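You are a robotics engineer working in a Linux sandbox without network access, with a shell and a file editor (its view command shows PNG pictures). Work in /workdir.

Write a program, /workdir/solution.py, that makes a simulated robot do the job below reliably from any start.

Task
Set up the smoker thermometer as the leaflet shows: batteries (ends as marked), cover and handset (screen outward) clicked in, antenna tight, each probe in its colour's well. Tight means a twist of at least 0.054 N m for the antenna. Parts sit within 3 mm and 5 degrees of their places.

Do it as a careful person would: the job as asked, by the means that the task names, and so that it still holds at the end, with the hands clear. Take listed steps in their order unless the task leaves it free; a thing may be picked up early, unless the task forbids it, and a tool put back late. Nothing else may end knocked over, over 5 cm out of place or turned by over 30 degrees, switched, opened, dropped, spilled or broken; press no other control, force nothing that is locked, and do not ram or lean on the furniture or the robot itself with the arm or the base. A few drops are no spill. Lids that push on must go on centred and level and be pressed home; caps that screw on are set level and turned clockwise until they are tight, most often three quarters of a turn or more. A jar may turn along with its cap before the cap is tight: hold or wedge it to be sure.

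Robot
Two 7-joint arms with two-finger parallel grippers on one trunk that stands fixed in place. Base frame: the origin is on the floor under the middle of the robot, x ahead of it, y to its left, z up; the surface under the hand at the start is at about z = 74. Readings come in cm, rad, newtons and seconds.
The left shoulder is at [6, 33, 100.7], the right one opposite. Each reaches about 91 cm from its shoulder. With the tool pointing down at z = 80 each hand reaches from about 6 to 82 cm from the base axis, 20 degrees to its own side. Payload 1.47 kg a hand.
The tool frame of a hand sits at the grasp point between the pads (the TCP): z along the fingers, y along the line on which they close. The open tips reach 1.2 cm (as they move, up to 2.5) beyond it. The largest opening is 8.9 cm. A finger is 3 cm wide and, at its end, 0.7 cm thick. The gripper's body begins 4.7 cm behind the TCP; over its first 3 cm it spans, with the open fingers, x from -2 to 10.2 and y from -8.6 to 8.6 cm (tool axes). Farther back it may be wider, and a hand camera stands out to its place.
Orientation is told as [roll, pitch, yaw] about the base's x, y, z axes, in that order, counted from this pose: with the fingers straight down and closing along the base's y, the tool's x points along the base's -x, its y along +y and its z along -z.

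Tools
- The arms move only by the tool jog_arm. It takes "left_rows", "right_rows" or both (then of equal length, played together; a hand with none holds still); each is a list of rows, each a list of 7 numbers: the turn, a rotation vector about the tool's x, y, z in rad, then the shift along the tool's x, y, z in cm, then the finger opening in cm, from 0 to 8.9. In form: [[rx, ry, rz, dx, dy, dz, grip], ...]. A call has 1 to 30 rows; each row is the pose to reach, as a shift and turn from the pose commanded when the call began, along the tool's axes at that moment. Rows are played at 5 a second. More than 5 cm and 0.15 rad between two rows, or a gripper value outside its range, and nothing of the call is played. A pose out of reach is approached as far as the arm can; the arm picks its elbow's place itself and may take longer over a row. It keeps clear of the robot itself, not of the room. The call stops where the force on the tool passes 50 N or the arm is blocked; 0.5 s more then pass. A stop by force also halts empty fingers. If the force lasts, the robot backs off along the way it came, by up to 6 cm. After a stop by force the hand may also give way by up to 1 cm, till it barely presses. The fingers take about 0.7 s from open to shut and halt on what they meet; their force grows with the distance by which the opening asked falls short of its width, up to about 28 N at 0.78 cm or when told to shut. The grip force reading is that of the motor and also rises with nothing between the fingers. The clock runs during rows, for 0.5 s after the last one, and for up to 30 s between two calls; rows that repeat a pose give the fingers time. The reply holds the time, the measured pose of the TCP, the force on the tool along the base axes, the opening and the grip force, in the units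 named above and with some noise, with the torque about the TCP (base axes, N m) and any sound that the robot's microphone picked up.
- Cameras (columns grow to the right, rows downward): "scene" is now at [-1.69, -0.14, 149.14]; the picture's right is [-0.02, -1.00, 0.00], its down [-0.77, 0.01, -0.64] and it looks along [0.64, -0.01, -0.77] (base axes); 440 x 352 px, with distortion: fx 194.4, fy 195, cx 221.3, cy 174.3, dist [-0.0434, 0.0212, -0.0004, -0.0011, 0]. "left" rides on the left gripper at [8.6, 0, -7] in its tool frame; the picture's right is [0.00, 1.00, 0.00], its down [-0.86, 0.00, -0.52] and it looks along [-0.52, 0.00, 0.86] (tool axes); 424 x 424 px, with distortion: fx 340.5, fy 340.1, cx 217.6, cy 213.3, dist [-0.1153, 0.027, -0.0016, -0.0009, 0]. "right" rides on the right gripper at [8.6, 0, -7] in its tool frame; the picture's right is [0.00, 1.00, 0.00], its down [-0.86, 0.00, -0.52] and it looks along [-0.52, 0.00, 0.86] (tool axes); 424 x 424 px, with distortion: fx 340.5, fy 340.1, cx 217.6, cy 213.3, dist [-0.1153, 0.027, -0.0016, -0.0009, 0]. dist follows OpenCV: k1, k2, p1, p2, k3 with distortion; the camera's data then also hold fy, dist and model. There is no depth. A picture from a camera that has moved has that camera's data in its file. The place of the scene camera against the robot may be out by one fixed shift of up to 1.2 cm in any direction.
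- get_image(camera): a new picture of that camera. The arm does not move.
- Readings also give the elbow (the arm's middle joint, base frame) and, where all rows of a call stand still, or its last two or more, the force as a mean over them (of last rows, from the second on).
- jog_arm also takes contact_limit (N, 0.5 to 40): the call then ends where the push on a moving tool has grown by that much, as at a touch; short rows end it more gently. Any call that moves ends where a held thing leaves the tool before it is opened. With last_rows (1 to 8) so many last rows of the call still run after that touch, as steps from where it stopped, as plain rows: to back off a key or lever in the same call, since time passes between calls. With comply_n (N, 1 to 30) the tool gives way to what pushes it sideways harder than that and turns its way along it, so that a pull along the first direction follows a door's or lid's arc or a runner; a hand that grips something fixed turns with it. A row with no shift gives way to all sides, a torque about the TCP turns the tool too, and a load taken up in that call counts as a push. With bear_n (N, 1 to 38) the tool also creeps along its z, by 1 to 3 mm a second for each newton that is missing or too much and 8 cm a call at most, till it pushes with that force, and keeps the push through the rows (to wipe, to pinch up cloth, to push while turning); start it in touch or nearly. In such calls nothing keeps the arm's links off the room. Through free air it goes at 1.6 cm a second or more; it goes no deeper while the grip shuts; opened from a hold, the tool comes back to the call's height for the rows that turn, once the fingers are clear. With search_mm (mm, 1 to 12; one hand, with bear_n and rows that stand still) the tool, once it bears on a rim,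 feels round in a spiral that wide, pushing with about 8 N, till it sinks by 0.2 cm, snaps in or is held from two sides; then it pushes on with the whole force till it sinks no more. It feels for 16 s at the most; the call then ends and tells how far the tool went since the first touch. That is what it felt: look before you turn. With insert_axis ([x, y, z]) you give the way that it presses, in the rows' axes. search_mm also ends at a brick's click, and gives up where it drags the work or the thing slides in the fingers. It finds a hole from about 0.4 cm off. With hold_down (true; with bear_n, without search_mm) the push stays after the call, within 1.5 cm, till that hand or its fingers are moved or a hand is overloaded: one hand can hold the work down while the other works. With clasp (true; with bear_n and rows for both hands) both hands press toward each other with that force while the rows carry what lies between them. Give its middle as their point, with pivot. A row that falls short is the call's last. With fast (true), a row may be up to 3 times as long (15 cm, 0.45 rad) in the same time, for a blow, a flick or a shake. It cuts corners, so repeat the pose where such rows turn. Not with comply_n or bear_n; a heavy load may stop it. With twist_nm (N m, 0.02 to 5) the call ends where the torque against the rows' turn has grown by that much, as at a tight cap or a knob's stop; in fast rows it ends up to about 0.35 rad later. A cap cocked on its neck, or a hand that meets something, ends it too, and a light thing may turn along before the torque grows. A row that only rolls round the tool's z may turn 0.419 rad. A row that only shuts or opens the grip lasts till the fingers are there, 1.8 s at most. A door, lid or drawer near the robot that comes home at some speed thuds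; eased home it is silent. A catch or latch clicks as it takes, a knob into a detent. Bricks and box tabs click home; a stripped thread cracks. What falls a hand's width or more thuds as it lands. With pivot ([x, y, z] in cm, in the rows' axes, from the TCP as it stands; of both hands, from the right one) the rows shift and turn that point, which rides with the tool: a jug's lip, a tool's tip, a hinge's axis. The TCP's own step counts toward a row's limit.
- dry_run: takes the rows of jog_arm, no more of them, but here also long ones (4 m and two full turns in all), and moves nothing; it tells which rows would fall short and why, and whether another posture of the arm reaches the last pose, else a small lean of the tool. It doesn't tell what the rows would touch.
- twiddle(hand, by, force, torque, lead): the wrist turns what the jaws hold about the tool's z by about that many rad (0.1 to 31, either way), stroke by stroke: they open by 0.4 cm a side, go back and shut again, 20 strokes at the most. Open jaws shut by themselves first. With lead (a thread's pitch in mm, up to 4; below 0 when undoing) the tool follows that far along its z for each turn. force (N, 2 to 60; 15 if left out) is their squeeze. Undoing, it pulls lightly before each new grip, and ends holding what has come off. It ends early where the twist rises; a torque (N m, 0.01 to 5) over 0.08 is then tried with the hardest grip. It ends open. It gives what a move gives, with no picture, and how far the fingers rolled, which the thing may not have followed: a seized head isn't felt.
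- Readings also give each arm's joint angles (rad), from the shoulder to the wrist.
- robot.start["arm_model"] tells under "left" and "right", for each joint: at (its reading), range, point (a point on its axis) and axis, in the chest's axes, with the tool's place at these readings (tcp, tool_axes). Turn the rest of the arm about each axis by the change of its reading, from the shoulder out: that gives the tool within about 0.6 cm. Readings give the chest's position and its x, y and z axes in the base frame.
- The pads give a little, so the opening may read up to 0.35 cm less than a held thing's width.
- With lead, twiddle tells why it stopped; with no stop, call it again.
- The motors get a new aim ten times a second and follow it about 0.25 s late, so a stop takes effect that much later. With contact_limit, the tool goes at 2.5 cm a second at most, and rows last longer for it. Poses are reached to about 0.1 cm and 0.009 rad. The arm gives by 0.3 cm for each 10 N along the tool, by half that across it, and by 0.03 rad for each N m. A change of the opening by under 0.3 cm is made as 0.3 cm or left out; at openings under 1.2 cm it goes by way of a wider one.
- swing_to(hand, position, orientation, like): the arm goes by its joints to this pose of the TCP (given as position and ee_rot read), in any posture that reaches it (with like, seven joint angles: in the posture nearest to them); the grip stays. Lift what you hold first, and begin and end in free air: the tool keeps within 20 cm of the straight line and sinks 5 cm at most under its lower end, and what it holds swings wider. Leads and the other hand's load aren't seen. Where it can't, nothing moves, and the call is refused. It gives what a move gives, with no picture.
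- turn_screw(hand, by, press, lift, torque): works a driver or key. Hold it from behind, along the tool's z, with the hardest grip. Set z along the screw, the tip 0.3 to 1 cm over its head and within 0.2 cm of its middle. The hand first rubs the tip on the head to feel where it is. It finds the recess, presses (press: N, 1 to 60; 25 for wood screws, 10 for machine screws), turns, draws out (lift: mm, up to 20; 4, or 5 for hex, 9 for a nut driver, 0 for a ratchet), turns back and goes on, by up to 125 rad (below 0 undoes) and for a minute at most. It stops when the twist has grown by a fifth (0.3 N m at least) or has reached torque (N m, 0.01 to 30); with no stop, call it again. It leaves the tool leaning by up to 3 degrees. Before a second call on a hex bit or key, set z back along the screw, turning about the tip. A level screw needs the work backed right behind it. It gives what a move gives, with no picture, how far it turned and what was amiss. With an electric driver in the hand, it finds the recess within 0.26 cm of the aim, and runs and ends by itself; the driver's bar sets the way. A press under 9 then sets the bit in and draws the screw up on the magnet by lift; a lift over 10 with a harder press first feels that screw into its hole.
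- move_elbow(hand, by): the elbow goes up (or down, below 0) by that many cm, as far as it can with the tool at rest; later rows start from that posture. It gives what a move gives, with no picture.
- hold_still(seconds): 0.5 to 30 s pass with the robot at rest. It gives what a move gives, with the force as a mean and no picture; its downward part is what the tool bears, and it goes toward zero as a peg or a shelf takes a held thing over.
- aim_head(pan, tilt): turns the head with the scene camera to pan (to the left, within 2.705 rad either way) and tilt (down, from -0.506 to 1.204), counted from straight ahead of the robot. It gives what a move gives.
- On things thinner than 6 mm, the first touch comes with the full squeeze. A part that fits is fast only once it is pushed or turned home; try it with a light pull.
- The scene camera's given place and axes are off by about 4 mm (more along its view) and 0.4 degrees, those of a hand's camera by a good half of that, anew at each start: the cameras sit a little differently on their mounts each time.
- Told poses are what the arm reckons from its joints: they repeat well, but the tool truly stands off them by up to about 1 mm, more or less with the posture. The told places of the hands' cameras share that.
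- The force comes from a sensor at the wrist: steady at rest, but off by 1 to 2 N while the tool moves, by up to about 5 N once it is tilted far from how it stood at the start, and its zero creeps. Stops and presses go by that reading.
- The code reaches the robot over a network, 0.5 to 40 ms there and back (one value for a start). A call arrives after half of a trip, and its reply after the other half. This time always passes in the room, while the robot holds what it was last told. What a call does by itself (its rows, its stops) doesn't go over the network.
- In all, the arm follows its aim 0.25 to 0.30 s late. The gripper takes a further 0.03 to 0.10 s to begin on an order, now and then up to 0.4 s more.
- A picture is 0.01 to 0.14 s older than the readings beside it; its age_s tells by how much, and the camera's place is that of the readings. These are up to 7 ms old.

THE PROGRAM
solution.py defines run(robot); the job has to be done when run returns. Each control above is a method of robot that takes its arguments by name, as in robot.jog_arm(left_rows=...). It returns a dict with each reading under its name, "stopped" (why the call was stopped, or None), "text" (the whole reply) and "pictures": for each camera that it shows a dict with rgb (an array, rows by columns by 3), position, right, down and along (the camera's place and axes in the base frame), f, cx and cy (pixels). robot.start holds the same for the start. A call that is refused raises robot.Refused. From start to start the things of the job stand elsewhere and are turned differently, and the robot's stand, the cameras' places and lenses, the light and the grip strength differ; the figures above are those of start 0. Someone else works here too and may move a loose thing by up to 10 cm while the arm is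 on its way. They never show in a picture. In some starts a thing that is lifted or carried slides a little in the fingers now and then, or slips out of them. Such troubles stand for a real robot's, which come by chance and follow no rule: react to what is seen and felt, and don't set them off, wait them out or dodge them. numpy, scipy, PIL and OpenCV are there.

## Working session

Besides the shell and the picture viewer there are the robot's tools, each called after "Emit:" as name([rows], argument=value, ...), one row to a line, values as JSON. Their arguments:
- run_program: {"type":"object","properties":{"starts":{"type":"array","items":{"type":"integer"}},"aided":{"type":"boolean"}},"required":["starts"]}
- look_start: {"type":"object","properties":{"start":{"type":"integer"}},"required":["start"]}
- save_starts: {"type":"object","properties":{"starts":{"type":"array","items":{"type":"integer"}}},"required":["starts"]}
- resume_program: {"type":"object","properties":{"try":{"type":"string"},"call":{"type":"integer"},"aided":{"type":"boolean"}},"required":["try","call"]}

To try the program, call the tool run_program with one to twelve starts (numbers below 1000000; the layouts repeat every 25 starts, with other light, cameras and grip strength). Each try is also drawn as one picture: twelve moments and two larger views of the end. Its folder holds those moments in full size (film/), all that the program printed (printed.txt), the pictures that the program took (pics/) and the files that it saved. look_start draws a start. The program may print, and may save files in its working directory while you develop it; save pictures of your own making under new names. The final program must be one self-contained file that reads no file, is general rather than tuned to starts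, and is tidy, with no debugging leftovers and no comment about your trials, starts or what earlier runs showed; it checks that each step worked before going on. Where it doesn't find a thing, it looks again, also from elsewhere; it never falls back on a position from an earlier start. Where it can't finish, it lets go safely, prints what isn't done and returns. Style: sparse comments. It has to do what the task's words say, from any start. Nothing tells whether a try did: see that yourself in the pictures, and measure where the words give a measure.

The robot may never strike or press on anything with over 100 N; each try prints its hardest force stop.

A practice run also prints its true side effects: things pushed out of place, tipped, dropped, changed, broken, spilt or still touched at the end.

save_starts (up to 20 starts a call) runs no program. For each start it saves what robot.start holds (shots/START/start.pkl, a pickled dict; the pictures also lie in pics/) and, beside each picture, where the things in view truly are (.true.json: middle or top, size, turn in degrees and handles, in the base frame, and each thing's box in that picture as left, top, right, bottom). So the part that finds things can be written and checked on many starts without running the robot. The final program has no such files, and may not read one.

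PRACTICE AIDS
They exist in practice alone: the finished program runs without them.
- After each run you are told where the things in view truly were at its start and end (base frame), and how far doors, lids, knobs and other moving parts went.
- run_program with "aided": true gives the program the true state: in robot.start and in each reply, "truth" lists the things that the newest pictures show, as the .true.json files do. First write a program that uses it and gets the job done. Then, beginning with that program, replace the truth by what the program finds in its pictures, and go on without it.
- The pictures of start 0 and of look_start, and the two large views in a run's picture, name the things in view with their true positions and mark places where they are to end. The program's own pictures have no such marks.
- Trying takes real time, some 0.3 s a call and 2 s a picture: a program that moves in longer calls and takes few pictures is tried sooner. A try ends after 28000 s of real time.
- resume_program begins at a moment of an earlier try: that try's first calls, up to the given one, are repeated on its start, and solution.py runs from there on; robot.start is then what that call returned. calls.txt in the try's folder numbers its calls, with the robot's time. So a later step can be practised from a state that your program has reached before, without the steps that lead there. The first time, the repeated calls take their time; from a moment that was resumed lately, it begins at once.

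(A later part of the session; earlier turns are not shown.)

```bash
cd /workdir && cat src/f_recognition.py src/g_world.py
```

```text
# ---------------------------------------------------------------- recognising things

PADS = 1.5 * Z
# How a part may move between the pads: down, sideways and by a swing; last, the camera's error across.
SLIDES = np.array([(sink, *aside, error) for sink, aside, error in product(
    np.arange(-3, 40) * 0.04, [(0, k * 0.025) for k in range(-20, 21)] + [(k * 0.05, 0) for k in range(-12, 13)],
    (0, -0.08, 0.08))])


def spot_dock(view):
    """The dock's pose, from the coloured wells, or None."""
    height = TABLE_Z + BOARD_THICKNESS + TOWER_TOP
    seen = {tone: [view.at_height(b[1], height)[0] for b in blobs(view.mask(tone), 20)[:12]] for tone in WELLS}
    best, most = None, 0.5
    for first, second in (('green', 'blue'), ('red', 'green')):
        for a, b, yaw in product(seen[first], seen[second], (0, -0.12, 0.12)):
            if abs(np.linalg.norm(a - b) - np.linalg.norm(WELLS[first] - WELLS[second])) < 0.7:
                T = frame(rot(yaw * Z) @ np.cross(a - b, Z), Z, a) @ shift(-WELLS[first])
                T, counts = fit([view], dock_body(False), T, (2, 2, 0.002, 0.002, 0.002, 0.2), boxes(),
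                                (14, 10, 6, 3, 2))
                if agreement(counts, 80) > most:
                    best, most = T, agreement(counts, 80)
    return best


def calibrate(arm, views, dock):
    """Fits the dock and the camera's seat on the hand to several pictures at once."""
    targets = [(v, dock_body(), moved(v.tool, fingers(v.width))) for v in views]

    def place(x):
        camera = arm.camera @ pose(rot(x[9:]), x[6:9])
        return [inv(v.tool @ camera) @ nudged(dock, x, dock) for v in views]

    spread = (1, 1, 0.002, 0.002, 0.002, 0.05, 0.4, 0.4, 0.6, 0.006, 0.006, 0.006)
    x, counts = align(targets, place, spread, (14, 10, 6, 3, 2, 2))
    if agreement(counts) < 0.6:
        raise Trouble('the dock looks different from different sides')
    arm.camera = arm.camera @ pose(rot(x[9:]), x[6:9])
    return nudged(dock, x, dock)


def balance(arm, views, dock):
    """Sets the camera's gains so that the dock's deck is a fixed grey."""
    P = apply(dock, list(product(np.linspace(-1, 2, 4), np.r_[-11:2, 8:12], [DECK])))
    blocks = moved(dock, DOCK_TOP)
    arm.gains = arm.gains * 70 / np.median(np.vstack([v.colours(P)[v.sees(P, blocks)] for v in views]), 0)


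def plus_side(views, dock, slot):
    """Which way along y the mark in a slot has its plus end: the end that is not green."""
    blocks, votes = moved(dock, np.vstack([DOCK_BASE, DOCK_TOP])), 0.0
    P = apply(dock, [(slot, y, BAY_FLOOR + 0.02) for y in (3.3, 5.75)])
    for view in views:
        votes += (view.sees(P, blocks) * (2 * view.shows(view.mask('green'), P) - 1)) @ [1, -1]
    return 1 if votes > 0 else -1


def spot_leaflet(views, board):
    """The pose of the leaflet that stands behind the board, or None."""
    def rim(by):
        foot = [(x, -14.1 + by, 0) for x in np.linspace(-20, 20, 21)]
        return apply(LEAFLET_FACE, foot + [(s * (21 - by), y, 0) for s in (1, -1) for y in range(-13, -6)])

    tries = np.array([board @ pose(rot(yaw * DEG * Z), (x, y, -BOARD_THICKNESS)) for x, y, yaw in product(
        np.arange(22.5, 38, 0.7), np.arange(-16, 17, 1.0), range(-14, 15, 2))])
    blocks, scores = moved(board, np.vstack([FLOORS[:1], DOCK_TOP, FIXTURES])), np.zeros(len(tries))
    for view in views:
        usable = ~view.paint(blocks)
        paper = view.mask('paper') & usable
        inside, outside = (rim(by) @ tries[:, :3, :3].transpose(0, 2, 1) + tries[:, None, :3, 3] for by in (0.6, -0.8))
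        both = view.within(view.project(inside)) & view.within(view.project(outside))
        scores += (both * view.shows(paper, inside) * view.shows(usable & ~paper, outside)).sum(1)
    tent = [(x, y, z) for y in (-21, 21) for x, z in ((-9.65, 0), (9.65, 0), (0, 26.5))]
    T, counts = fit(views, Body([solid(tent, 'paper')], boxes()), tries[scores.argmax()],
                    (1, 1, 0.002, 0.002, 0.002, 0.05), blocks)
    return T if counts[:, 1].sum() > 25 else None


def overlap(part, T, sightings):
    """How well the core's outline covers the patches that were seen."""
    shared = whole = 0
    for view, blob, usable in sightings:
        covered = view.hull(apply(T, part.core)) & usable
        shared += np.count_nonzero(covered & blob)
        whole += np.count_nonzero(covered | blob)
    return shared / max(whole, 1)


def mismatch(part, T, views, blocks):
    """How far the colours at a part's marks are from what they should be."""
    misses = []
    for view in views:
        points, normals, colours = map(np.array, zip(*part.marks))
        P = apply(T, points)
        facing = (normals @ T[:3, :3].T * unit(view.pose[:3, 3] - P)).sum(1) > 0.3
        rgb = view.colours(P)
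        dimness = 1 - rgb.max(1) / (1.2 * view.colours(apply(T, [part.middle])).max() + 1)
        miss = abs(rgb / (rgb.sum(1, keepdims=True) + 1) - colours).sum(1) + 0.3 * np.maximum(dimness, 0)
        misses += list(np.minimum(miss, 0.4)[facing & view.sees(P, blocks)])
    return np.mean(misses) if misses else 0.15


def likeness(part, T, counts, views, blocks):
    """From 0 to 1: how well both the edges and the tone bear out a fitted pose."""
    P = apply(T, part.middle + np.vstack([k * (part.core - part.middle) for k in (0.3, 0.55, 0.8)]))
    tones = np.concatenate([v.shows(filled(v.mask(part.tone)), P)[v.sees(P, blocks)] for v in views])
    return agreement(counts) * min(1, 1.2 * tones.sum() / max(len(tones), 5))


def rough_poses(part, views, usable, spot):
    """Poses that roughly explain the patches of the part's tone near a spot."""
    size, options = np.ptp(part.core, axis=0).max(), []
    for view, mask in zip(views, usable):
        eye = view.pose[:3, 3]
        found = [(view, blob, mask, view.rays(middle)[0])
                 for blob, middle, _ in blobs(view.mask(part.tone) & mask, 40)[:12]]
        options.append([f for f in found if np.linalg.norm(np.cross(f[3], spot - eye)) < 4 + size / 2])
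    pairs = []
    for seen in product(*options):
        point, miss = crossing([f[0].pose[:3, 3] for f in seen], [f[3] for f in seen])
        if miss < 0.4 + size / 6 and point[2] > TABLE_Z - 1.5:
            pairs.append((np.linalg.norm(point - spot), point, [f[:3] for f in seen]))
    poses = []
    for (_, point, sightings), rest in product(sorted(pairs, key=lambda p: p[0])[:2], part.rests):
        under = -((corners(part.shape) - part.middle) @ rest[2]).min()
        points = [point] + [np.mean([view.at_height(view.project(point), floor + under)[0] for view in views], 0)
                            for floor in (TABLE_Z, TABLE_Z + BOARD_THICKNESS)]
        yaws = [0] if part.round and rest[2, 2] > 0.99 else range(0, 180, 12)
        tries = [pose(rot(yaw * DEG * Z) @ rest, p) @ shift(-part.middle) for yaw in yaws for p in points]
        poses.append(max(((overlap(part, T, sightings), T) for T in tries), key=lambda p: p[0]))
    return [T for score, T in sorted(poses, key=lambda p: -p[0])[:4] if score > 0.3]


def refine(part, T, views, blocks, reaches=(14, 9, 5, 3, 2), spread=(1, 1, 1, 0.25, 0.25, 0.25)):
    """The fitted pose of a loose part and its likeness."""
    pivot = shift(apply(T, part.middle))
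    if part.round and T[2, 2] > 0.995:
        spread = (*spread[:3], 0.003, 0.003, 0.003)
    T, counts = fit(views, part.body, T, spread, blocks, reaches, pivot)
    return part.levelled(T), likeness(part, T, counts, views, blocks)


def settled(part, T, view, blocks, floors):
    """The pose laid exactly flat where it nearly rests on a floor, and then fitted to one close picture."""
    middle, P = apply(T, part.middle), corners(part.shape).reshape(-1, 3)
    up = np.eye(3)[abs(T[2, :3]).argmax()] * np.sign(T[2, abs(T[2, :3]).argmax()])
    flat = shift(middle) @ turn(np.cross(T[:3, :3] @ up, Z)) @ shift(-middle) @ T
    for floor in floors[:, 3, 2] + floors[:, 4, 2]:
        F = raised(flat, floor - apply(flat, P)[:, 2].min())
        lift = apply(F, P)[:, 2] - apply(T, P)[:, 2]
        if -0.22 < lift.min() and lift.max() < 0.42:
            T = F
    return refine(part, T, [view], blocks, (3, 2), (0.05, 0.05, 0.001, 0.0003, 0.0003, 0.02))[0]


def best_flip(part, T, views, blocks, floors):
    """The likeliest of the poses that share the core's outline, and its likeness."""
    results = []
    for k, flip in enumerate(part.flips):
        F, score = refine(part, T @ flip, views, blocks, (6, 3, 2), (0.4, 0.4, 0.4, 0.1, 0.1, 0.1))
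        afloat = np.clip(abs(gap(moved(F, part.shape), np.vstack([blocks, floors]))) - 0.15, 0, 1)
        doubt = 4 * mismatch(part, F, views, blocks) if part.marks else 0.5 * afloat
        results.append((score - doubt + 0.06 * F[2, 2] - 0.01 * k, F, score))
    return max(results, key=lambda r: r[0])[1:]


def recognise(part, views, spot, guesses, blocks, floors, lookalikes):
    """The pose of the part near the spot, or None."""
    fits = [refine(part, T, views, blocks, (6, 4, 2), (0.4, 0.4, 0.2, 0.1, 0.1, 0.1)) for T in guesses]
    fits = [(F, score) for (F, score), T in zip(fits, guesses) if score > 0.62 and distance(F, T) < 1]
    if fits and not part.marks:
        return max(fits, key=lambda f: f[1])[0]
    if not fits:
        usable = [~view.paint(lookalikes) for view in views]
        fits = [refine(part, T, views, blocks) for T in rough_poses(part, views, usable, spot)]
    if not fits:
        return None
    T, score = best_flip(part, max(fits, key=lambda f: f[1])[0], views, blocks, floors)
    return T if score > 0.52 and apply(T, corners(part.shape))[..., 2].min() > TABLE_Z - 0.7 else None


def held_pose(part, view, blocks):
    """A large held part's pose in the tool's frame from that hand's own picture, or None."""
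    C = inv(view.arm.camera) @ part.held
    E = outline(view, part.body, C, moved(inv(view.pose), np.vstack([blocks, moved(view.tool, fingers(view.width))])))
    if len(E) < 20:
        return None
    E[:, 3] = 0
    uv, normal, s, drop = steps(view, 32 * np.sqrt(view.rgb), E, C, 45)
    peaks = np.clip((drop - 3) / 12, 0, 1) * (drop >= np.roll(drop, 1, 1)) * (drop >= np.roll(drop, -1, 1))
    strength = np.max([np.roll(peaks, k, 1) * (1 - (k / 9) ** 2) for k in range(-8, 9)], 0)
    down = unit(-view.tool[2, :3] * [1, 0, 1])
    R = Rotation.from_rotvec(np.outer(SLIDES[:, 2], Y)).as_matrix()
    p = PADS - R @ PADS + SLIDES[:, [0, 1, 3]] @ [down, np.cross(Y, down), Y]
    P = apply(part.held, E[:, 0]) @ R.transpose(0, 2, 1) + p[:, None]
    across = ((view.pixels(apply(inv(view.arm.camera), P)) - uv) * normal).sum(2)
    support = np.mean([np.interp(d, s, row, 0, 0) for d, row in zip(across.T, strength)], 0)
    k = np.argmax(support - (SLIDES != 0) @ [0.08, 0.1, 0.15, 0] - abs(SLIDES) @ [0.12, 0.25, 0.8, 0.1])
    held_pose.info = (*SLIDES[k, :3], support[k], support[(SLIDES[:, :3] == 0).all(1)].max(), len(E))
    return pose(R[k], p[k] * [1, 0, 1]) @ part.held if support[k] > 0.5 else None


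def slid_pose(part, T, tool, views, blocks):
    """The pose, near T, to which a part has slid between the pads of a tool."""
    pads, fits = tool @ shift(PADS), []
    for swing, sink in product((0, 0.25, -0.25, 0.5, -0.5), (0, 0.8)):
        F, counts = fit(views, part.body, nudged(T, [0, 0, sink, 0, swing, 0], pads),
                        (0.6, 0.03, 0.6, 0.002, 0.15, 0.002), blocks, (14, 9, 5, 3, 2), pads)
        fits.append((likeness(part, F, counts, views, blocks) - 0.1 * angle_between(F, T), F))
    score, F = max(fits, key=lambda f: f[0])
    slid_pose.info = (score, distance(F, T), angle_between(F, T), *([mismatch(part, F @ flip, views, blocks) for flip in part.flips] if part.marks else []))
    if score < 0.45:
        raise Trouble(f"can't make out how the {part.name} lies in the fingers")
    if isinstance(part, Handset):
        F = min((F @ flip for flip in part.flips), key=lambda G: mismatch(part, G, views, blocks))
    return F


# ---------------------------------------------------------------- the room

class World:
    """The robot, what it knows of the room, and how it looks for things."""

    def __init__(self, robot):
        self.robot, self.last = robot, robot.start
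        self.arms = [Arm(self, 'left'), Arm(self, 'right')]
        self.dock = self.board = None
        self.leaflet = boxes()
        self.parts, self.views = [], []
        self.clicks, self.bay_open, self.sharing = 0, True, False

    def call(self, name, **arguments):
        self.last = getattr(self.robot, name)(**arguments)
        heard = ' '.join(line for line in self.last['text'].splitlines() if line.startswith('heard'))
        self.clicks += 'snap' in heard or 'click' in heard
        return self.last

    def other(self, arm):
        return self.arms[arm is self.arms[0]]

    @property
    def floors(self):
        return moved(self.board, FLOORS)

    def loose(self, *without):
        known = [p for p in self.parts if p.place is not None and not p.holder and p not in without]
        return np.vstack([boxes()] + [moved(p.place, p.shape) for p in known])

    def fixed(self):
        return np.vstack([moved(self.dock, np.vstack([DOCK_BASE, DOCK_TOP])), moved(self.board, FIXTURES),
                          self.leaflet])

    def solids(self, *without):
        return np.vstack([self.fixed(), self.loose(*without)])

    def obstacles(self, arm):
        if self.dock is None:
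            return boxes((0, 150, -99, 99, 0, TABLE_Z + 16), (72, 150, -99, 99, 0, TABLE_Z + 28), (0, 150, 55, 99, 0, 200))
        other = self.other(arm)
        unseen = [moved(self.board @ shift(p.lead), boxes((-3, 3, -8, 8, -12, 2.5)))
                  for p in self.parts if p.pose is None]
        return np.vstack([self.solids(), self.floors, moved(self.board, WALLS), other.solids(other.aim), *unseen])

    def make_room(self, arm):
        other = self.other(arm)
        if not self.sharing and distance(other.aim, other.home) > 1:
            self.sharing = True
            try:
                other.travel(other.home)
            finally:
                self.sharing = False

    def viewpoints(self, arm, point, way, marks, unlike, facing):
        """Tool poses from which the point is seen from about that far, each with a cost."""
        blocks = boxes() if self.dock is None else self.solids()
        blocks = np.vstack([blocks] + [a.solids(a.aim) for a in self.arms if a.part])
        for yaw, pitch, farther in product(range(0, 360, 30), (-15, 0, 15, 30), (0, 6)):
            R = pointing_down(yaw * DEG, pitch * DEG)
            sight = R @ arm.camera[:3, :3] @ unit(np.array([0, -0.08, 1]))
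            eye = point - (way + farther) * sight
            T = pose(R, eye - R @ arm.camera[:3, 3])
            if T[2, 3] > TABLE_Z + 16.5 and arm.chain.slack(T) > 1.5:
                alike = sum(max(0, np.arccos(0.75) - np.arccos(min(1, sight @ unit(point - v.pose[:3, 3]))))
                            for v in unlike)
                covered = hidden(marks, eye, blocks).mean() if len(marks) else 0
                covered += 0 if facing is None else max(0, 0.7 + sight @ facing)
                effort = distance(T, arm.aim) / 40 + angle_between(T, arm.aim) / 5
                yield 8 * alike + 6 * covered + farther / 8 + np.arccos(-sight[2]) + effort, arm, T

    def look(self, point, way, marks=(), unlike=(), arms=None, facing=None):
        """A picture of the point that shows the marks, from another side than the views in unlike."""
        point = np.asarray(point, float)
        arms = arms or [arm for arm in self.arms if not arm.part]
        options = [o for arm in arms for o in self.viewpoints(arm, point, way, marks, unlike, facing)]
        tries = 0
        for _, arm, T in sorted(options, key=lambda o: o[0]):
            self.make_room(arm)
            if gap(moved(T, gripper(OPEN)), self.obstacles(arm)) > 2.5 and arm.chain.posture(T) is not None:
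                try:
                    arm.travel(T)
                except Trouble:
                    tries += 1
                    if tries < 6:
                        continue
                    break
                arm.set_grip(OPEN)
                self.views.append(arm.picture())
                return self.views[-1]
        raise Trouble('found no place to look from')

    def views_of(self, point, way, marks, count, unlike=(), facing=None):
        """Pictures of the marks from different sides, out of the recent ones where they will do."""
        chosen, blocks = [], self.solids()
        for view in sorted(self.views, key=lambda v: np.linalg.norm(v.pose[:3, 3] - point)):
            sight = unit(point - view.pose[:3, 3])
            if (len(chosen) < count and np.linalg.norm(point - view.pose[:3, 3]) < way + 9
                    and view.sees(marks, blocks).mean() > 0.9 and (facing is None or sight @ facing < -0.5)
                    and all(sight @ unit(point - v.pose[:3, 3]) < 0.85 for v in [*chosen, *unlike])):
                chosen.append(view)
        while len(chosen) < count:
            chosen.append(self.look(point, way, marks, [*chosen, *unlike], facing=facing))
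        return chosen

    def find_dock(self):
        spots = [(61, 0), (58, 18), (58, -18), (45, 0), (50, 35), (50, -35)]
        if self.dock is not None:
            spots.insert(0, self.dock[:2, 3])
        earlier = []
        for x, y in spots * 2:
            earlier.append(self.look((x, y, TABLE_Z + 2), 47, unlike=earlier[-len(spots):-len(spots) + 1]))
            dock = spot_dock(earlier[-1])
            if dock is not None:
                self.set_dock(dock)
                return
        raise Trouble('the dock is nowhere to be seen')

    def set_dock(self, dock):
        for part in self.parts:
            if part.done:
                part.place = dock @ inv(self.dock) @ part.place
        self.dock = dock

    def refit_dock(self, view, *hiding):
        blocks = np.vstack([self.loose(), *hiding])
        dock, counts = fit([view], dock_body(self.bay_open), self.dock, (0.5, 0.5, 0.002, 0.001, 0.001, 0.03),
                           blocks, (14, 8, 4, 2, 2))
        if counts[0, 0] > 40 and agreement(counts) < 0.5:
            raise DockMoved('the dock is not where it was')
        self.set_dock(dock)

    def survey(self):
        """Finds the dock and the leaflet and tunes both cameras."""
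        self.board = shift([0, 0, TABLE_Z + BOARD_THICKNESS])
        self.find_dock()
        self.board = self.dock
        self.leaflet = moved(self.board @ shift([24, 0, -BOARD_THICKNESS]), LEAFLET)
        for arm in sorted(self.arms, key=lambda a: a is not self.views[-1].arm):
            views = [v for v in self.views[-1:] if v.arm is arm]
            middle = apply(self.dock, (0, 0, 3))
            marks = apply(self.dock, [(x, 4.5, 1.3) for x in SLOTS] + [well + 0.1 * Z for well in WELLS.values()])
            for _ in range(3):
                views.append(self.look(middle, 28, marks, views[-2:], [arm]))
            self.set_dock(calibrate(arm, views, self.dock))
            balance(arm, views, self.dock)
            self.board = self.dock
        wide = self.look(apply(self.board, (12, 0, 0)), 47, apply(self.board, [(15, y, 0) for y in (-15, 0, 15)]))
        leaflet = spot_leaflet([wide], self.board)
        if leaflet is None:
            leaflet = spot_leaflet(self.views, self.board)
        if leaflet is not None:
            self.leaflet = moved(leaflet, LEAFLET)

    def lookalikes(self, part, dock_too):
        """Boxes round the known things that may be taken for the part."""
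        others = [p for p in self.parts if p.tone != part.tone and not isinstance(p, Handset)]
        on_dock = np.vstack([DOCK_BASE, DOCK_TOP]) if dock_too else TOWER_MARKS
        return np.vstack([self.loose(part, *others), self.leaflet, moved(self.dock, on_dock)])

    def inspect(self, part, spot, guesses=()):
        """Looks closely at a spot; tells whether the part is there."""
        marks = spot + ring(np.ptp(part.core, axis=0)[:2].max() / 2 + 1.2, 1.2 * Z, 8)
        views = self.views_of(spot, 27, marks, 2)
        on_dock = gap(moved(shift(spot), boxes((0, 0, 0, 0, -9, 0))), moved(self.dock, DOCK_BASE)) < 0
        part.place = recognise(part, views, spot, guesses, self.solids(part), self.floors,
                               self.lookalikes(part, part.tone == 'dark' and not on_dock))
        part.views = views
        return part.place is not None

    def leads(self, part, view, thorough):
        """The spots where a picture shows patches that may be the part."""
        sizes = np.sort(np.ptp(part.core, axis=0))
        mask = view.mask(part.tone) & ~view.paint(self.lookalikes(part, not thorough))
        spots = []
        for _, middle, area in blobs(mask, 20):
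            spot = view.at_height(middle, self.board[2, 3] + 0.8)[0]
            area = area * (np.linalg.norm(spot - view.pose[:3, 3]) / view.focal[0]) ** 2 / (sizes[1] * sizes[2])
            if (0.1 if thorough else 0.25) < area < 2.6 and 24 < spot[0] < 92 and abs(spot[1]) < 66:
                spots.append(spot)
        return sorted(spots, key=lambda s: np.linalg.norm(s - apply(self.board, part.lead)))[:5]

    def find(self, part):
        """Looks for a part where it should be, and then all over the table."""
        guesses = [self.board @ T for T in part.guesses] if part.place is None else [part.place]
        part.place, part.guesses = None, []
        for group in [guesses] * (len(guesses) > 1) + [[T] for T in guesses]:
            if self.inspect(part, np.mean([apply(T, part.middle) for T in group], 0), group):
                return
        areas = sorted(AREAS, key=lambda area: np.linalg.norm(area - part.lead[:2]))
        earlier = {}
        for thorough in (False, True):
            tried = []
            for area in [tuple(part.lead[:2])] + areas:
                point = apply(self.board, (*area, 0))
                marks = point + ring(6, 3.5 * Z, 8)
                view = self.views_of(point, 40, marks, 1, earlier.get(area, []))[0]
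                earlier[area] = [view]
                for spot in self.leads(part, view, thorough):
                    if all(np.linalg.norm(spot - s) > 2.5 for s in tried):
                        tried.append(spot)
                        if self.inspect(part, spot):
                            return
        raise Lost(f'the {part.name} is nowhere to be seen')
```

```bash
cd /workdir && cat src/h_planning.py; cat src/z_dev.py
```

```text
# ---------------------------------------------------------------- planning

Choice = namedtuple('Choice', 'cost arm grasp tool', defaults=(None, None, None))
NO_CHOICE = Choice(np.inf)
SHUT = Grasp(None, 0.0, 0.0, 0)
HANDOVER_COST, DETOUR_COST = 5, 14


def cheapest(choices):
    return min(choices, key=lambda c: c.cost, default=NO_CHOICE)


class Planner(World):
    """Chooses arms, grasps and tool poses."""

    def best_tool(self, arm, grasp, tools, way, around, bound=np.inf, watched=None):
        """The cheapest of the tool poses at which the fingers can open and shut, and from which they can go that way."""
        ranked = []
        for T in tools[tools[:, 2, 2] < -0.45]:
            slack = min(arm.chain.slack(T), arm.chain.slack(shift(way) @ T))
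            if slack > 0.9:
                effort = angle_between(T, arm.aim) / 6 + distance(T, arm.aim) / 100
                ranked.append((lean(T) / 0.35 + 0.6 * max(0, 3.5 - slack) + effort, T))
        best, hand = Choice(bound), gripper(grasp.opening, grasp.width)
        for cost, T in sorted(ranked, key=lambda r: r[0]):
            if cost > best.cost:
                break
            if gap(moved(T, hand), self.floors, 0.5) < 0.05:
                continue
            room = gap(np.vstack([moved(shift(u * way) @ T, hand) for u in (0, 0.5, 1)]), around, 2.5)
            cost += 0.5 / (max(room, 0) + 0.15) + 30 * max(-room, 0)
            if watched is not None:
                cost += 2 * hidden(watched, (shift(way) @ T @ arm.camera)[:3, 3], around).mean()
            if room > -0.12 and cost < best.cost and self.can_take(arm, T):
                best = Choice(cost, arm, grasp, T)
        return best if best.arm else NO_CHOICE

    @staticmethod
    def can_take(arm, T):
        q = arm.chain.posture(T)
        return q is not None and abs(q[6]) < arm.chain.high[6] - 0.15

    def plan_seat(self, arm, part, grasp, bound=np.inf):
        """The tool pose at which a part, held with this grasp, has gone into its place."""
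        entered, rise = raised(self.dock @ part.seat, part.entry), max(part.rim - part.entry + 1.5, 4)
        return self.best_tool(arm, grasp._replace(opening=grasp.width + 0.5), entered @ np.array(part.turns) @ grasp.tool,
                              rise * Z, self.solids(part), bound, apply(raised(entered, rise), [part.middle]))

    def takers(self, arm, part):
        """The grasps with which an arm can seat a part, the cheapest first."""
        seats = [(grasp, self.plan_seat(arm, part, grasp)) for grasp in part.grasps if grasp.opening > grasp.width + 1.5]
        return sorted((Choice(grasp.cost + seat.cost, arm, grasp) for grasp, seat in seats if seat.arm),
                      key=lambda c: c.cost)

    @staticmethod
    def fit_together(giving, taking):
        """Whether two hands can hold a part at once, and either can open."""
        between = inv(giving.tool) @ taking.tool
        return gap(gripper(round(min(giving.width + 1.4, OPEN), 1), giving.width),
                   moved(between, gripper(taking.opening, taking.width))) > 0.3

    def clear_height(self, part):
        """How far a part has to be lifted to come free."""
        around = self.solids(part)
        for height in np.arange(3, 14, 0.5):
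            if gap(moved(raised(part.place, height), part.shape), around) > 1.4:
                return height
        return 3

    def plan_pick(self, part, arms=None):
        """The best way to pick a part up, with an eye to how it gets to its place."""
        around, rise = self.solids(part), self.clear_height(part) * Z
        best, takers = NO_CHOICE, {}
        for grasp in sorted(part.grasps, key=lambda g: g.cost):
            tools = part.place @ np.array(part.turns) @ grasp.tool
            for arm in arms or self.arms:
                pick = self.best_tool(arm, grasp, tools, rise, around, best.cost - grasp.cost - 0.2)
                if not pick.arm:
                    continue
                cost = grasp.cost + pick.cost + sum(2 for T in part.failed if np.allclose(T, pick.tool, atol=0.3))
                onward = min(self.plan_seat(arm, part, grasp, best.cost - cost).cost, DETOUR_COST)
                if part.large and onward > HANDOVER_COST and cost + HANDOVER_COST < best.cost:
                    other = self.other(arm)
                    if other not in takers:
                        takers[other] = self.takers(other, part)
                    taker = next((c for c in takers[other] if self.fit_together(grasp, c.grasp)), NO_CHOICE)
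                    onward = min(onward, HANDOVER_COST + taker.cost / 2)
                best = cheapest([best, pick._replace(cost=cost + onward)])
        return best

    def plan_handover(self, giver, grasp):
        """The other arm's grasp and the giver's pose for passing a part over, or None."""
        taker = self.other(giver)
        toward = unit(taker.chain.shoulder - giver.chain.shoulder)
        for choice in self.takers(taker, giver.part):
            if not self.fit_together(grasp, choice.grasp):
                continue
            a, b = grasp.tool[:3, 2], choice.grasp.tool[:3, 2]
            axes = frame(a - b, a + b + 1e-3 * grasp.tool[:3, 0], giver.part.middle)
            for tilt, x, z in product((0, 20, -20, 45, -45, 90, -90), (41, 36), (14, 20)):
                T = frame(toward, rot(tilt * DEG * Y) @ -Z, (x, 0, TABLE_Z + z)) @ inv(axes)
                ends = ((giver, T @ grasp.tool), (taker, T @ choice.grasp.tool))
                if all(gap(moved(tool, gripper(OPEN)), np.vstack([self.solids(), self.floors])) > 3
                       and self.can_take(arm, tool) and self.can_take(arm, tool @ shift(-7 * Z)) for arm, tool in ends):
                    return choice.grasp, T @ grasp.tool
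        return None

    def plan_show(self, arm):
        """A pose that holds a part out toward the other hand, with the pads level."""
        toward = unit(self.other(arm).chain.shoulder - arm.chain.shoulder)
        poses = [turn(yaw * DEG * Z) @ frame(sense * X, toward, (0, 0, 0)) for yaw in (0, 25, -25) for sense in (1, -1)]
        for T in poses:
            T = shift((42, 0, TABLE_Z + 20) - apply(T @ arm.part.held, arm.part.middle)) @ T
            if self.can_take(arm, T) and gap(arm.solids(T), self.solids()) > 3:
                return T
        raise Trouble(f'no way to show the {arm.part.name}')

    def plan_rest(self, arm, grasp):
        """The tool pose for laying the held part down in the open."""
        part, choices = arm.part, []
        around, grasp = self.solids(), grasp._replace(opening=min(grasp.width + 1.2, OPEN))
        flips = part.flips if part.marks else part.flips[:1]
        for rank, (rest, flip) in enumerate(product(part.rests[:1] if part.round else part.rests, flips)):
            for (x, y), yaw in product(RESTING_PLACES, range(0, 360, 45)):
                T = pose(rot(yaw * DEG * Z) @ rest) @ flip
                T = shift(apply(self.board, (x, y, -BOARD_THICKNESS)) - apply(T, part.middle) * [1, 1, 0]
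                          - apply(T, corners(part.shape))[..., 2].min() * Z) @ T
                cost = abs(y) / 16 + rank + angle_between(T, self.dock @ part.seat) / 3
                if cost < cheapest(choices).cost and gap(moved(T, part.shape), around) > 3.5:
                    choice = self.best_tool(arm, grasp, T @ np.array(part.turns) @ grasp.tool, 4 * Z, around,
                                            cheapest(choices).cost - cost)
                    choices.append(choice._replace(cost=choice.cost + cost))
        return cheapest(choices)

    def plan_poke(self, part, point):
        """The tool pose that has the shut fingertips on the point."""
        tools = []
        for yaw, pitch in product(range(0, 360, 90), (0, 15, -15)):
            R = pointing_down(heading(self.dock) + yaw * DEG, pitch * DEG)
            tools.append(pose(R, point - R @ [-1.4 * np.sign(pitch), 0, tip_reach(0)]))
        return cheapest(self.best_tool(arm, SHUT, np.array(tools), 3 * Z, self.solids(part)) for arm in self.arms)

    def pushers(self, part, direction):
        """Tool poses with the shut fingertips just behind a lying part."""
        P, tools = apply(part.place, corners(part.shape)).reshape(-1, 3), []
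        middle, tips = apply(part.place, part.middle), np.array(oblong(-1.5, 1.5, -0.7, 0.7, tip_reach(0)))
        behind = middle + direction * (((P - middle) @ direction).min() - 0.6)
        behind[2] = P[:, 2].min() + 0.3
        across = np.cross(Z, direction)
        for yaw, pitch, roll, aside in product(range(0, 360, 15), (-15, 0, 15, 30, 45), range(-20, 21, 10), (0, 0.5, -0.5)):
            R = rot(roll * DEG * direction) @ rot(-pitch * DEG * across) @ pointing_down(
                np.arctan2(direction[1], direction[0]) + yaw * DEG)
            Q = tips @ R.T
            front = Q[Q @ direction > (Q @ direction).max() - 0.2].mean(0)
            if front[2] - Q[:, 2].min() < 0.8 or pitch > 0:
                tools.append(pose(R, behind + aside * across - np.r_[front[:2], Q[:, 2].min()]))
        return np.array(tools)

    def plan_nudge(self, part):
        """A push along the surface that brings a hemmed-in part to where it can be grasped."""
        start, around = part.place, self.solids(part)
        axes = [unit(a * [1, 1, 0]) for a in start[:3, 2 if part.round else 0:3].T if abs(a[2]) < 0.3]
        for length, axis, sense in product((3, 5, 7, 9, 11), axes, (1, -1)):
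            way = length * sense * axis
            swept = np.vstack([moved(shift(u * way) @ start, part.shape) for u in np.linspace(0, 1, 6)])
            part.place = shift(way) @ start
            helps = gap(swept, np.vstack([around, self.floors])) > -0.3 and self.plan_pick(part).arm
            part.place = start
            if helps:
                tools = self.pushers(part, sense * axis)
                plan = cheapest(self.best_tool(arm, SHUT, tools, way + 0.6 * sense * axis, around) for arm in self.arms)
                if plan.arm:
                    return plan, way + 0.6 * sense * axis
        raise Trouble(f'no way to grasp the {part.name}')


# ---- development tracing
import pickle, time, traceback
_log, _pics, _depth, _job = open('trace.txt', 'w'), [], [0], []
np.set_printoptions(suppress=True, precision=2, linewidth=200)
def _fmt(a):
    if isinstance(a, Part): return a.name
    if isinstance(a, Arm): return a.side
    if isinstance(a, Choice): return 'Choice(%.1f %s %s open %s)' % (a.cost, _fmt(a.arm), _fmt(a.tool), a.grasp and round(a.grasp.opening,1))
    if isinstance(a, View): return 'view%d' % getattr(a, 'n', -1)
    if isinstance(a, Grasp): return 'grasp'
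    if isinstance(a, np.ndarray) and a.shape == (4, 4): return 'T(%s x%s z%s)' % (a[:3, 3], a[:3, 0], a[:3, 2])
    if isinstance(a, np.ndarray) and a.size > 7: return 'arr'
    if isinstance(a, (list, tuple)): return '[' + ','.join(map(_fmt, a[:4])) + ']'
    if isinstance(a, (float, np.floating)): return '%.2f' % a
    return str(a)[:60]
_height = Job.height
def _say(s):
    _log.write('%6.1f %s%s\n' % (_job[0].last['time_s'] if _job else 0, ' ' * _depth[0], s)); _log.flush()
def _wrap(f, name, after=None, quiet=False):
    def g(*a, **k):
        shown = [x for x in a if not isinstance(x, World)]
        if not quiet: _say('>%s %s' % (name, ' '.join(map(_fmt, shown))))
        _depth[0] += 1
        try: r = f(*a, **k)
        except Exception as e:
            _depth[0] -= 1; _say('!%s %r' % (name, e)); raise
        _depth[0] -= 1
        if r is not None or after: _say('<%s %s %s' % (name, _fmt(r), after(*a) if after else ''))
        return r
    return g
for _n in 'survey find_dock take let_go hover pick nudge examine close_in lay_down hand_over line_up bring poke screw tighten install recover finish'.split():
    setattr(Job, _n, _wrap(getattr(Job, _n), _n))
for _n in 'plan_pick plan_nudge plan_handover plan_rest plan_poke twist'.split():
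    setattr(Job, _n, _wrap(getattr(Job, _n), _n, quiet=True))
for _n in 'find inspect confirm'.split():
    setattr(Job, _n, _wrap(getattr(Job, _n), _n, lambda s, p, *a: _fmt(p.place)))
Job.insert = _wrap(Job.insert, 'insert')
Job.refit_dock = _wrap(Job.refit_dock, 'refit_dock', lambda s, *a: _fmt(s.dock), True)
Arm.press = _wrap(Arm.press, 'press')
held_pose = _wrap(held_pose, 'held_pose', lambda p, *a: 'was %s info %s' % (_fmt(p.held), np.array(getattr(held_pose, 'info', 0))), True)
slid_pose = _wrap(slid_pose, 'slid_pose', lambda *a: 'info %s' % np.array(slid_pose.info), True)
Job.try_spot = _wrap(Job.try_spot, 'try_spot', lambda s, a, t: '%.2f' % _height(s, a.part), True)
Arm.feel_round = _wrap(Arm.feel_round, 'feel_round')
def seated(): pass
Job.seated = _wrap(Job.seated, 'seated', lambda s, p: '%s %s' % (p.name, np.array(seated.info)), True)
_picture = Arm.picture
def _pic(self):
    data = self.bot.robot.get_image(camera=self.side)
    d = data['pictures'][self.side]; v = View(d, self); v.n = len(_pics)
    _pics.append(dict(d, rgb=np.asarray(d['rgb']), side=self.side, T=self.pose, width=self.width, name=str(v.n), truth=data.get('truth'),
                      camera=self.camera, gains=self.gains, dock=self.bot.dock, board=self.bot.board, leaflet=self.bot.leaflet,
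                      parts=[(p.name, p.place, p.held if p.holder else None, p.holder and p.holder.side) for p in self.bot.parts]))
    _say('picture %d %s' % (v.n, self.side))
    return v
Arm.picture = _pic
_call, _count = World.call, [0]
def _traced(self, name, **k):
    if not _job: _job.append(self)
    try: r = _call(self, name, **k); _count[0] += 1
    except self.robot.Refused as e:
        _say('REFUSED %s %s like %s from %s: %s' % (name, np.array(k.get('position', 0)), np.array(k.get('like', 0)), np.array(self.last[k.get('hand', 'left') + '_joint angles']), str(e)[:300])); raise
    s = k.get('hand') or ('left' if 'left_rows' in k else 'right')
    heard = [l for l in r['text'].splitlines() if l.startswith('heard')]
    _say('. %s %s %s %s p%s w%.2f F%s %s %s' % (name, s[0], len(k.get(s + '_rows', '')) or '', k.get('contact_limit', ''), np.array(r[s + '_position']), r[s + '_grip_width'],
         np.array(r[s + '_force']).round(1), (r['stopped'] or '')[:150], ' '.join(heard)))
    if name == 'twiddle': _say(r['text'][:300].replace('\n', ' | '))
    return r
World.call = _traced
_run = run
def run(robot):
    t = time.process_time()
    try: _run(robot)
    except Exception:
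        _say(traceback.format_exc()); print(traceback.format_exc()[-700:])
    pickle.dump(_pics, open('log.pkl', 'wb'))
    print('t %.0f cpu %.0f pics %d calls %d' % (_job[0].last['time_s'], time.process_time() - t, len(_pics), _count[0]))
```

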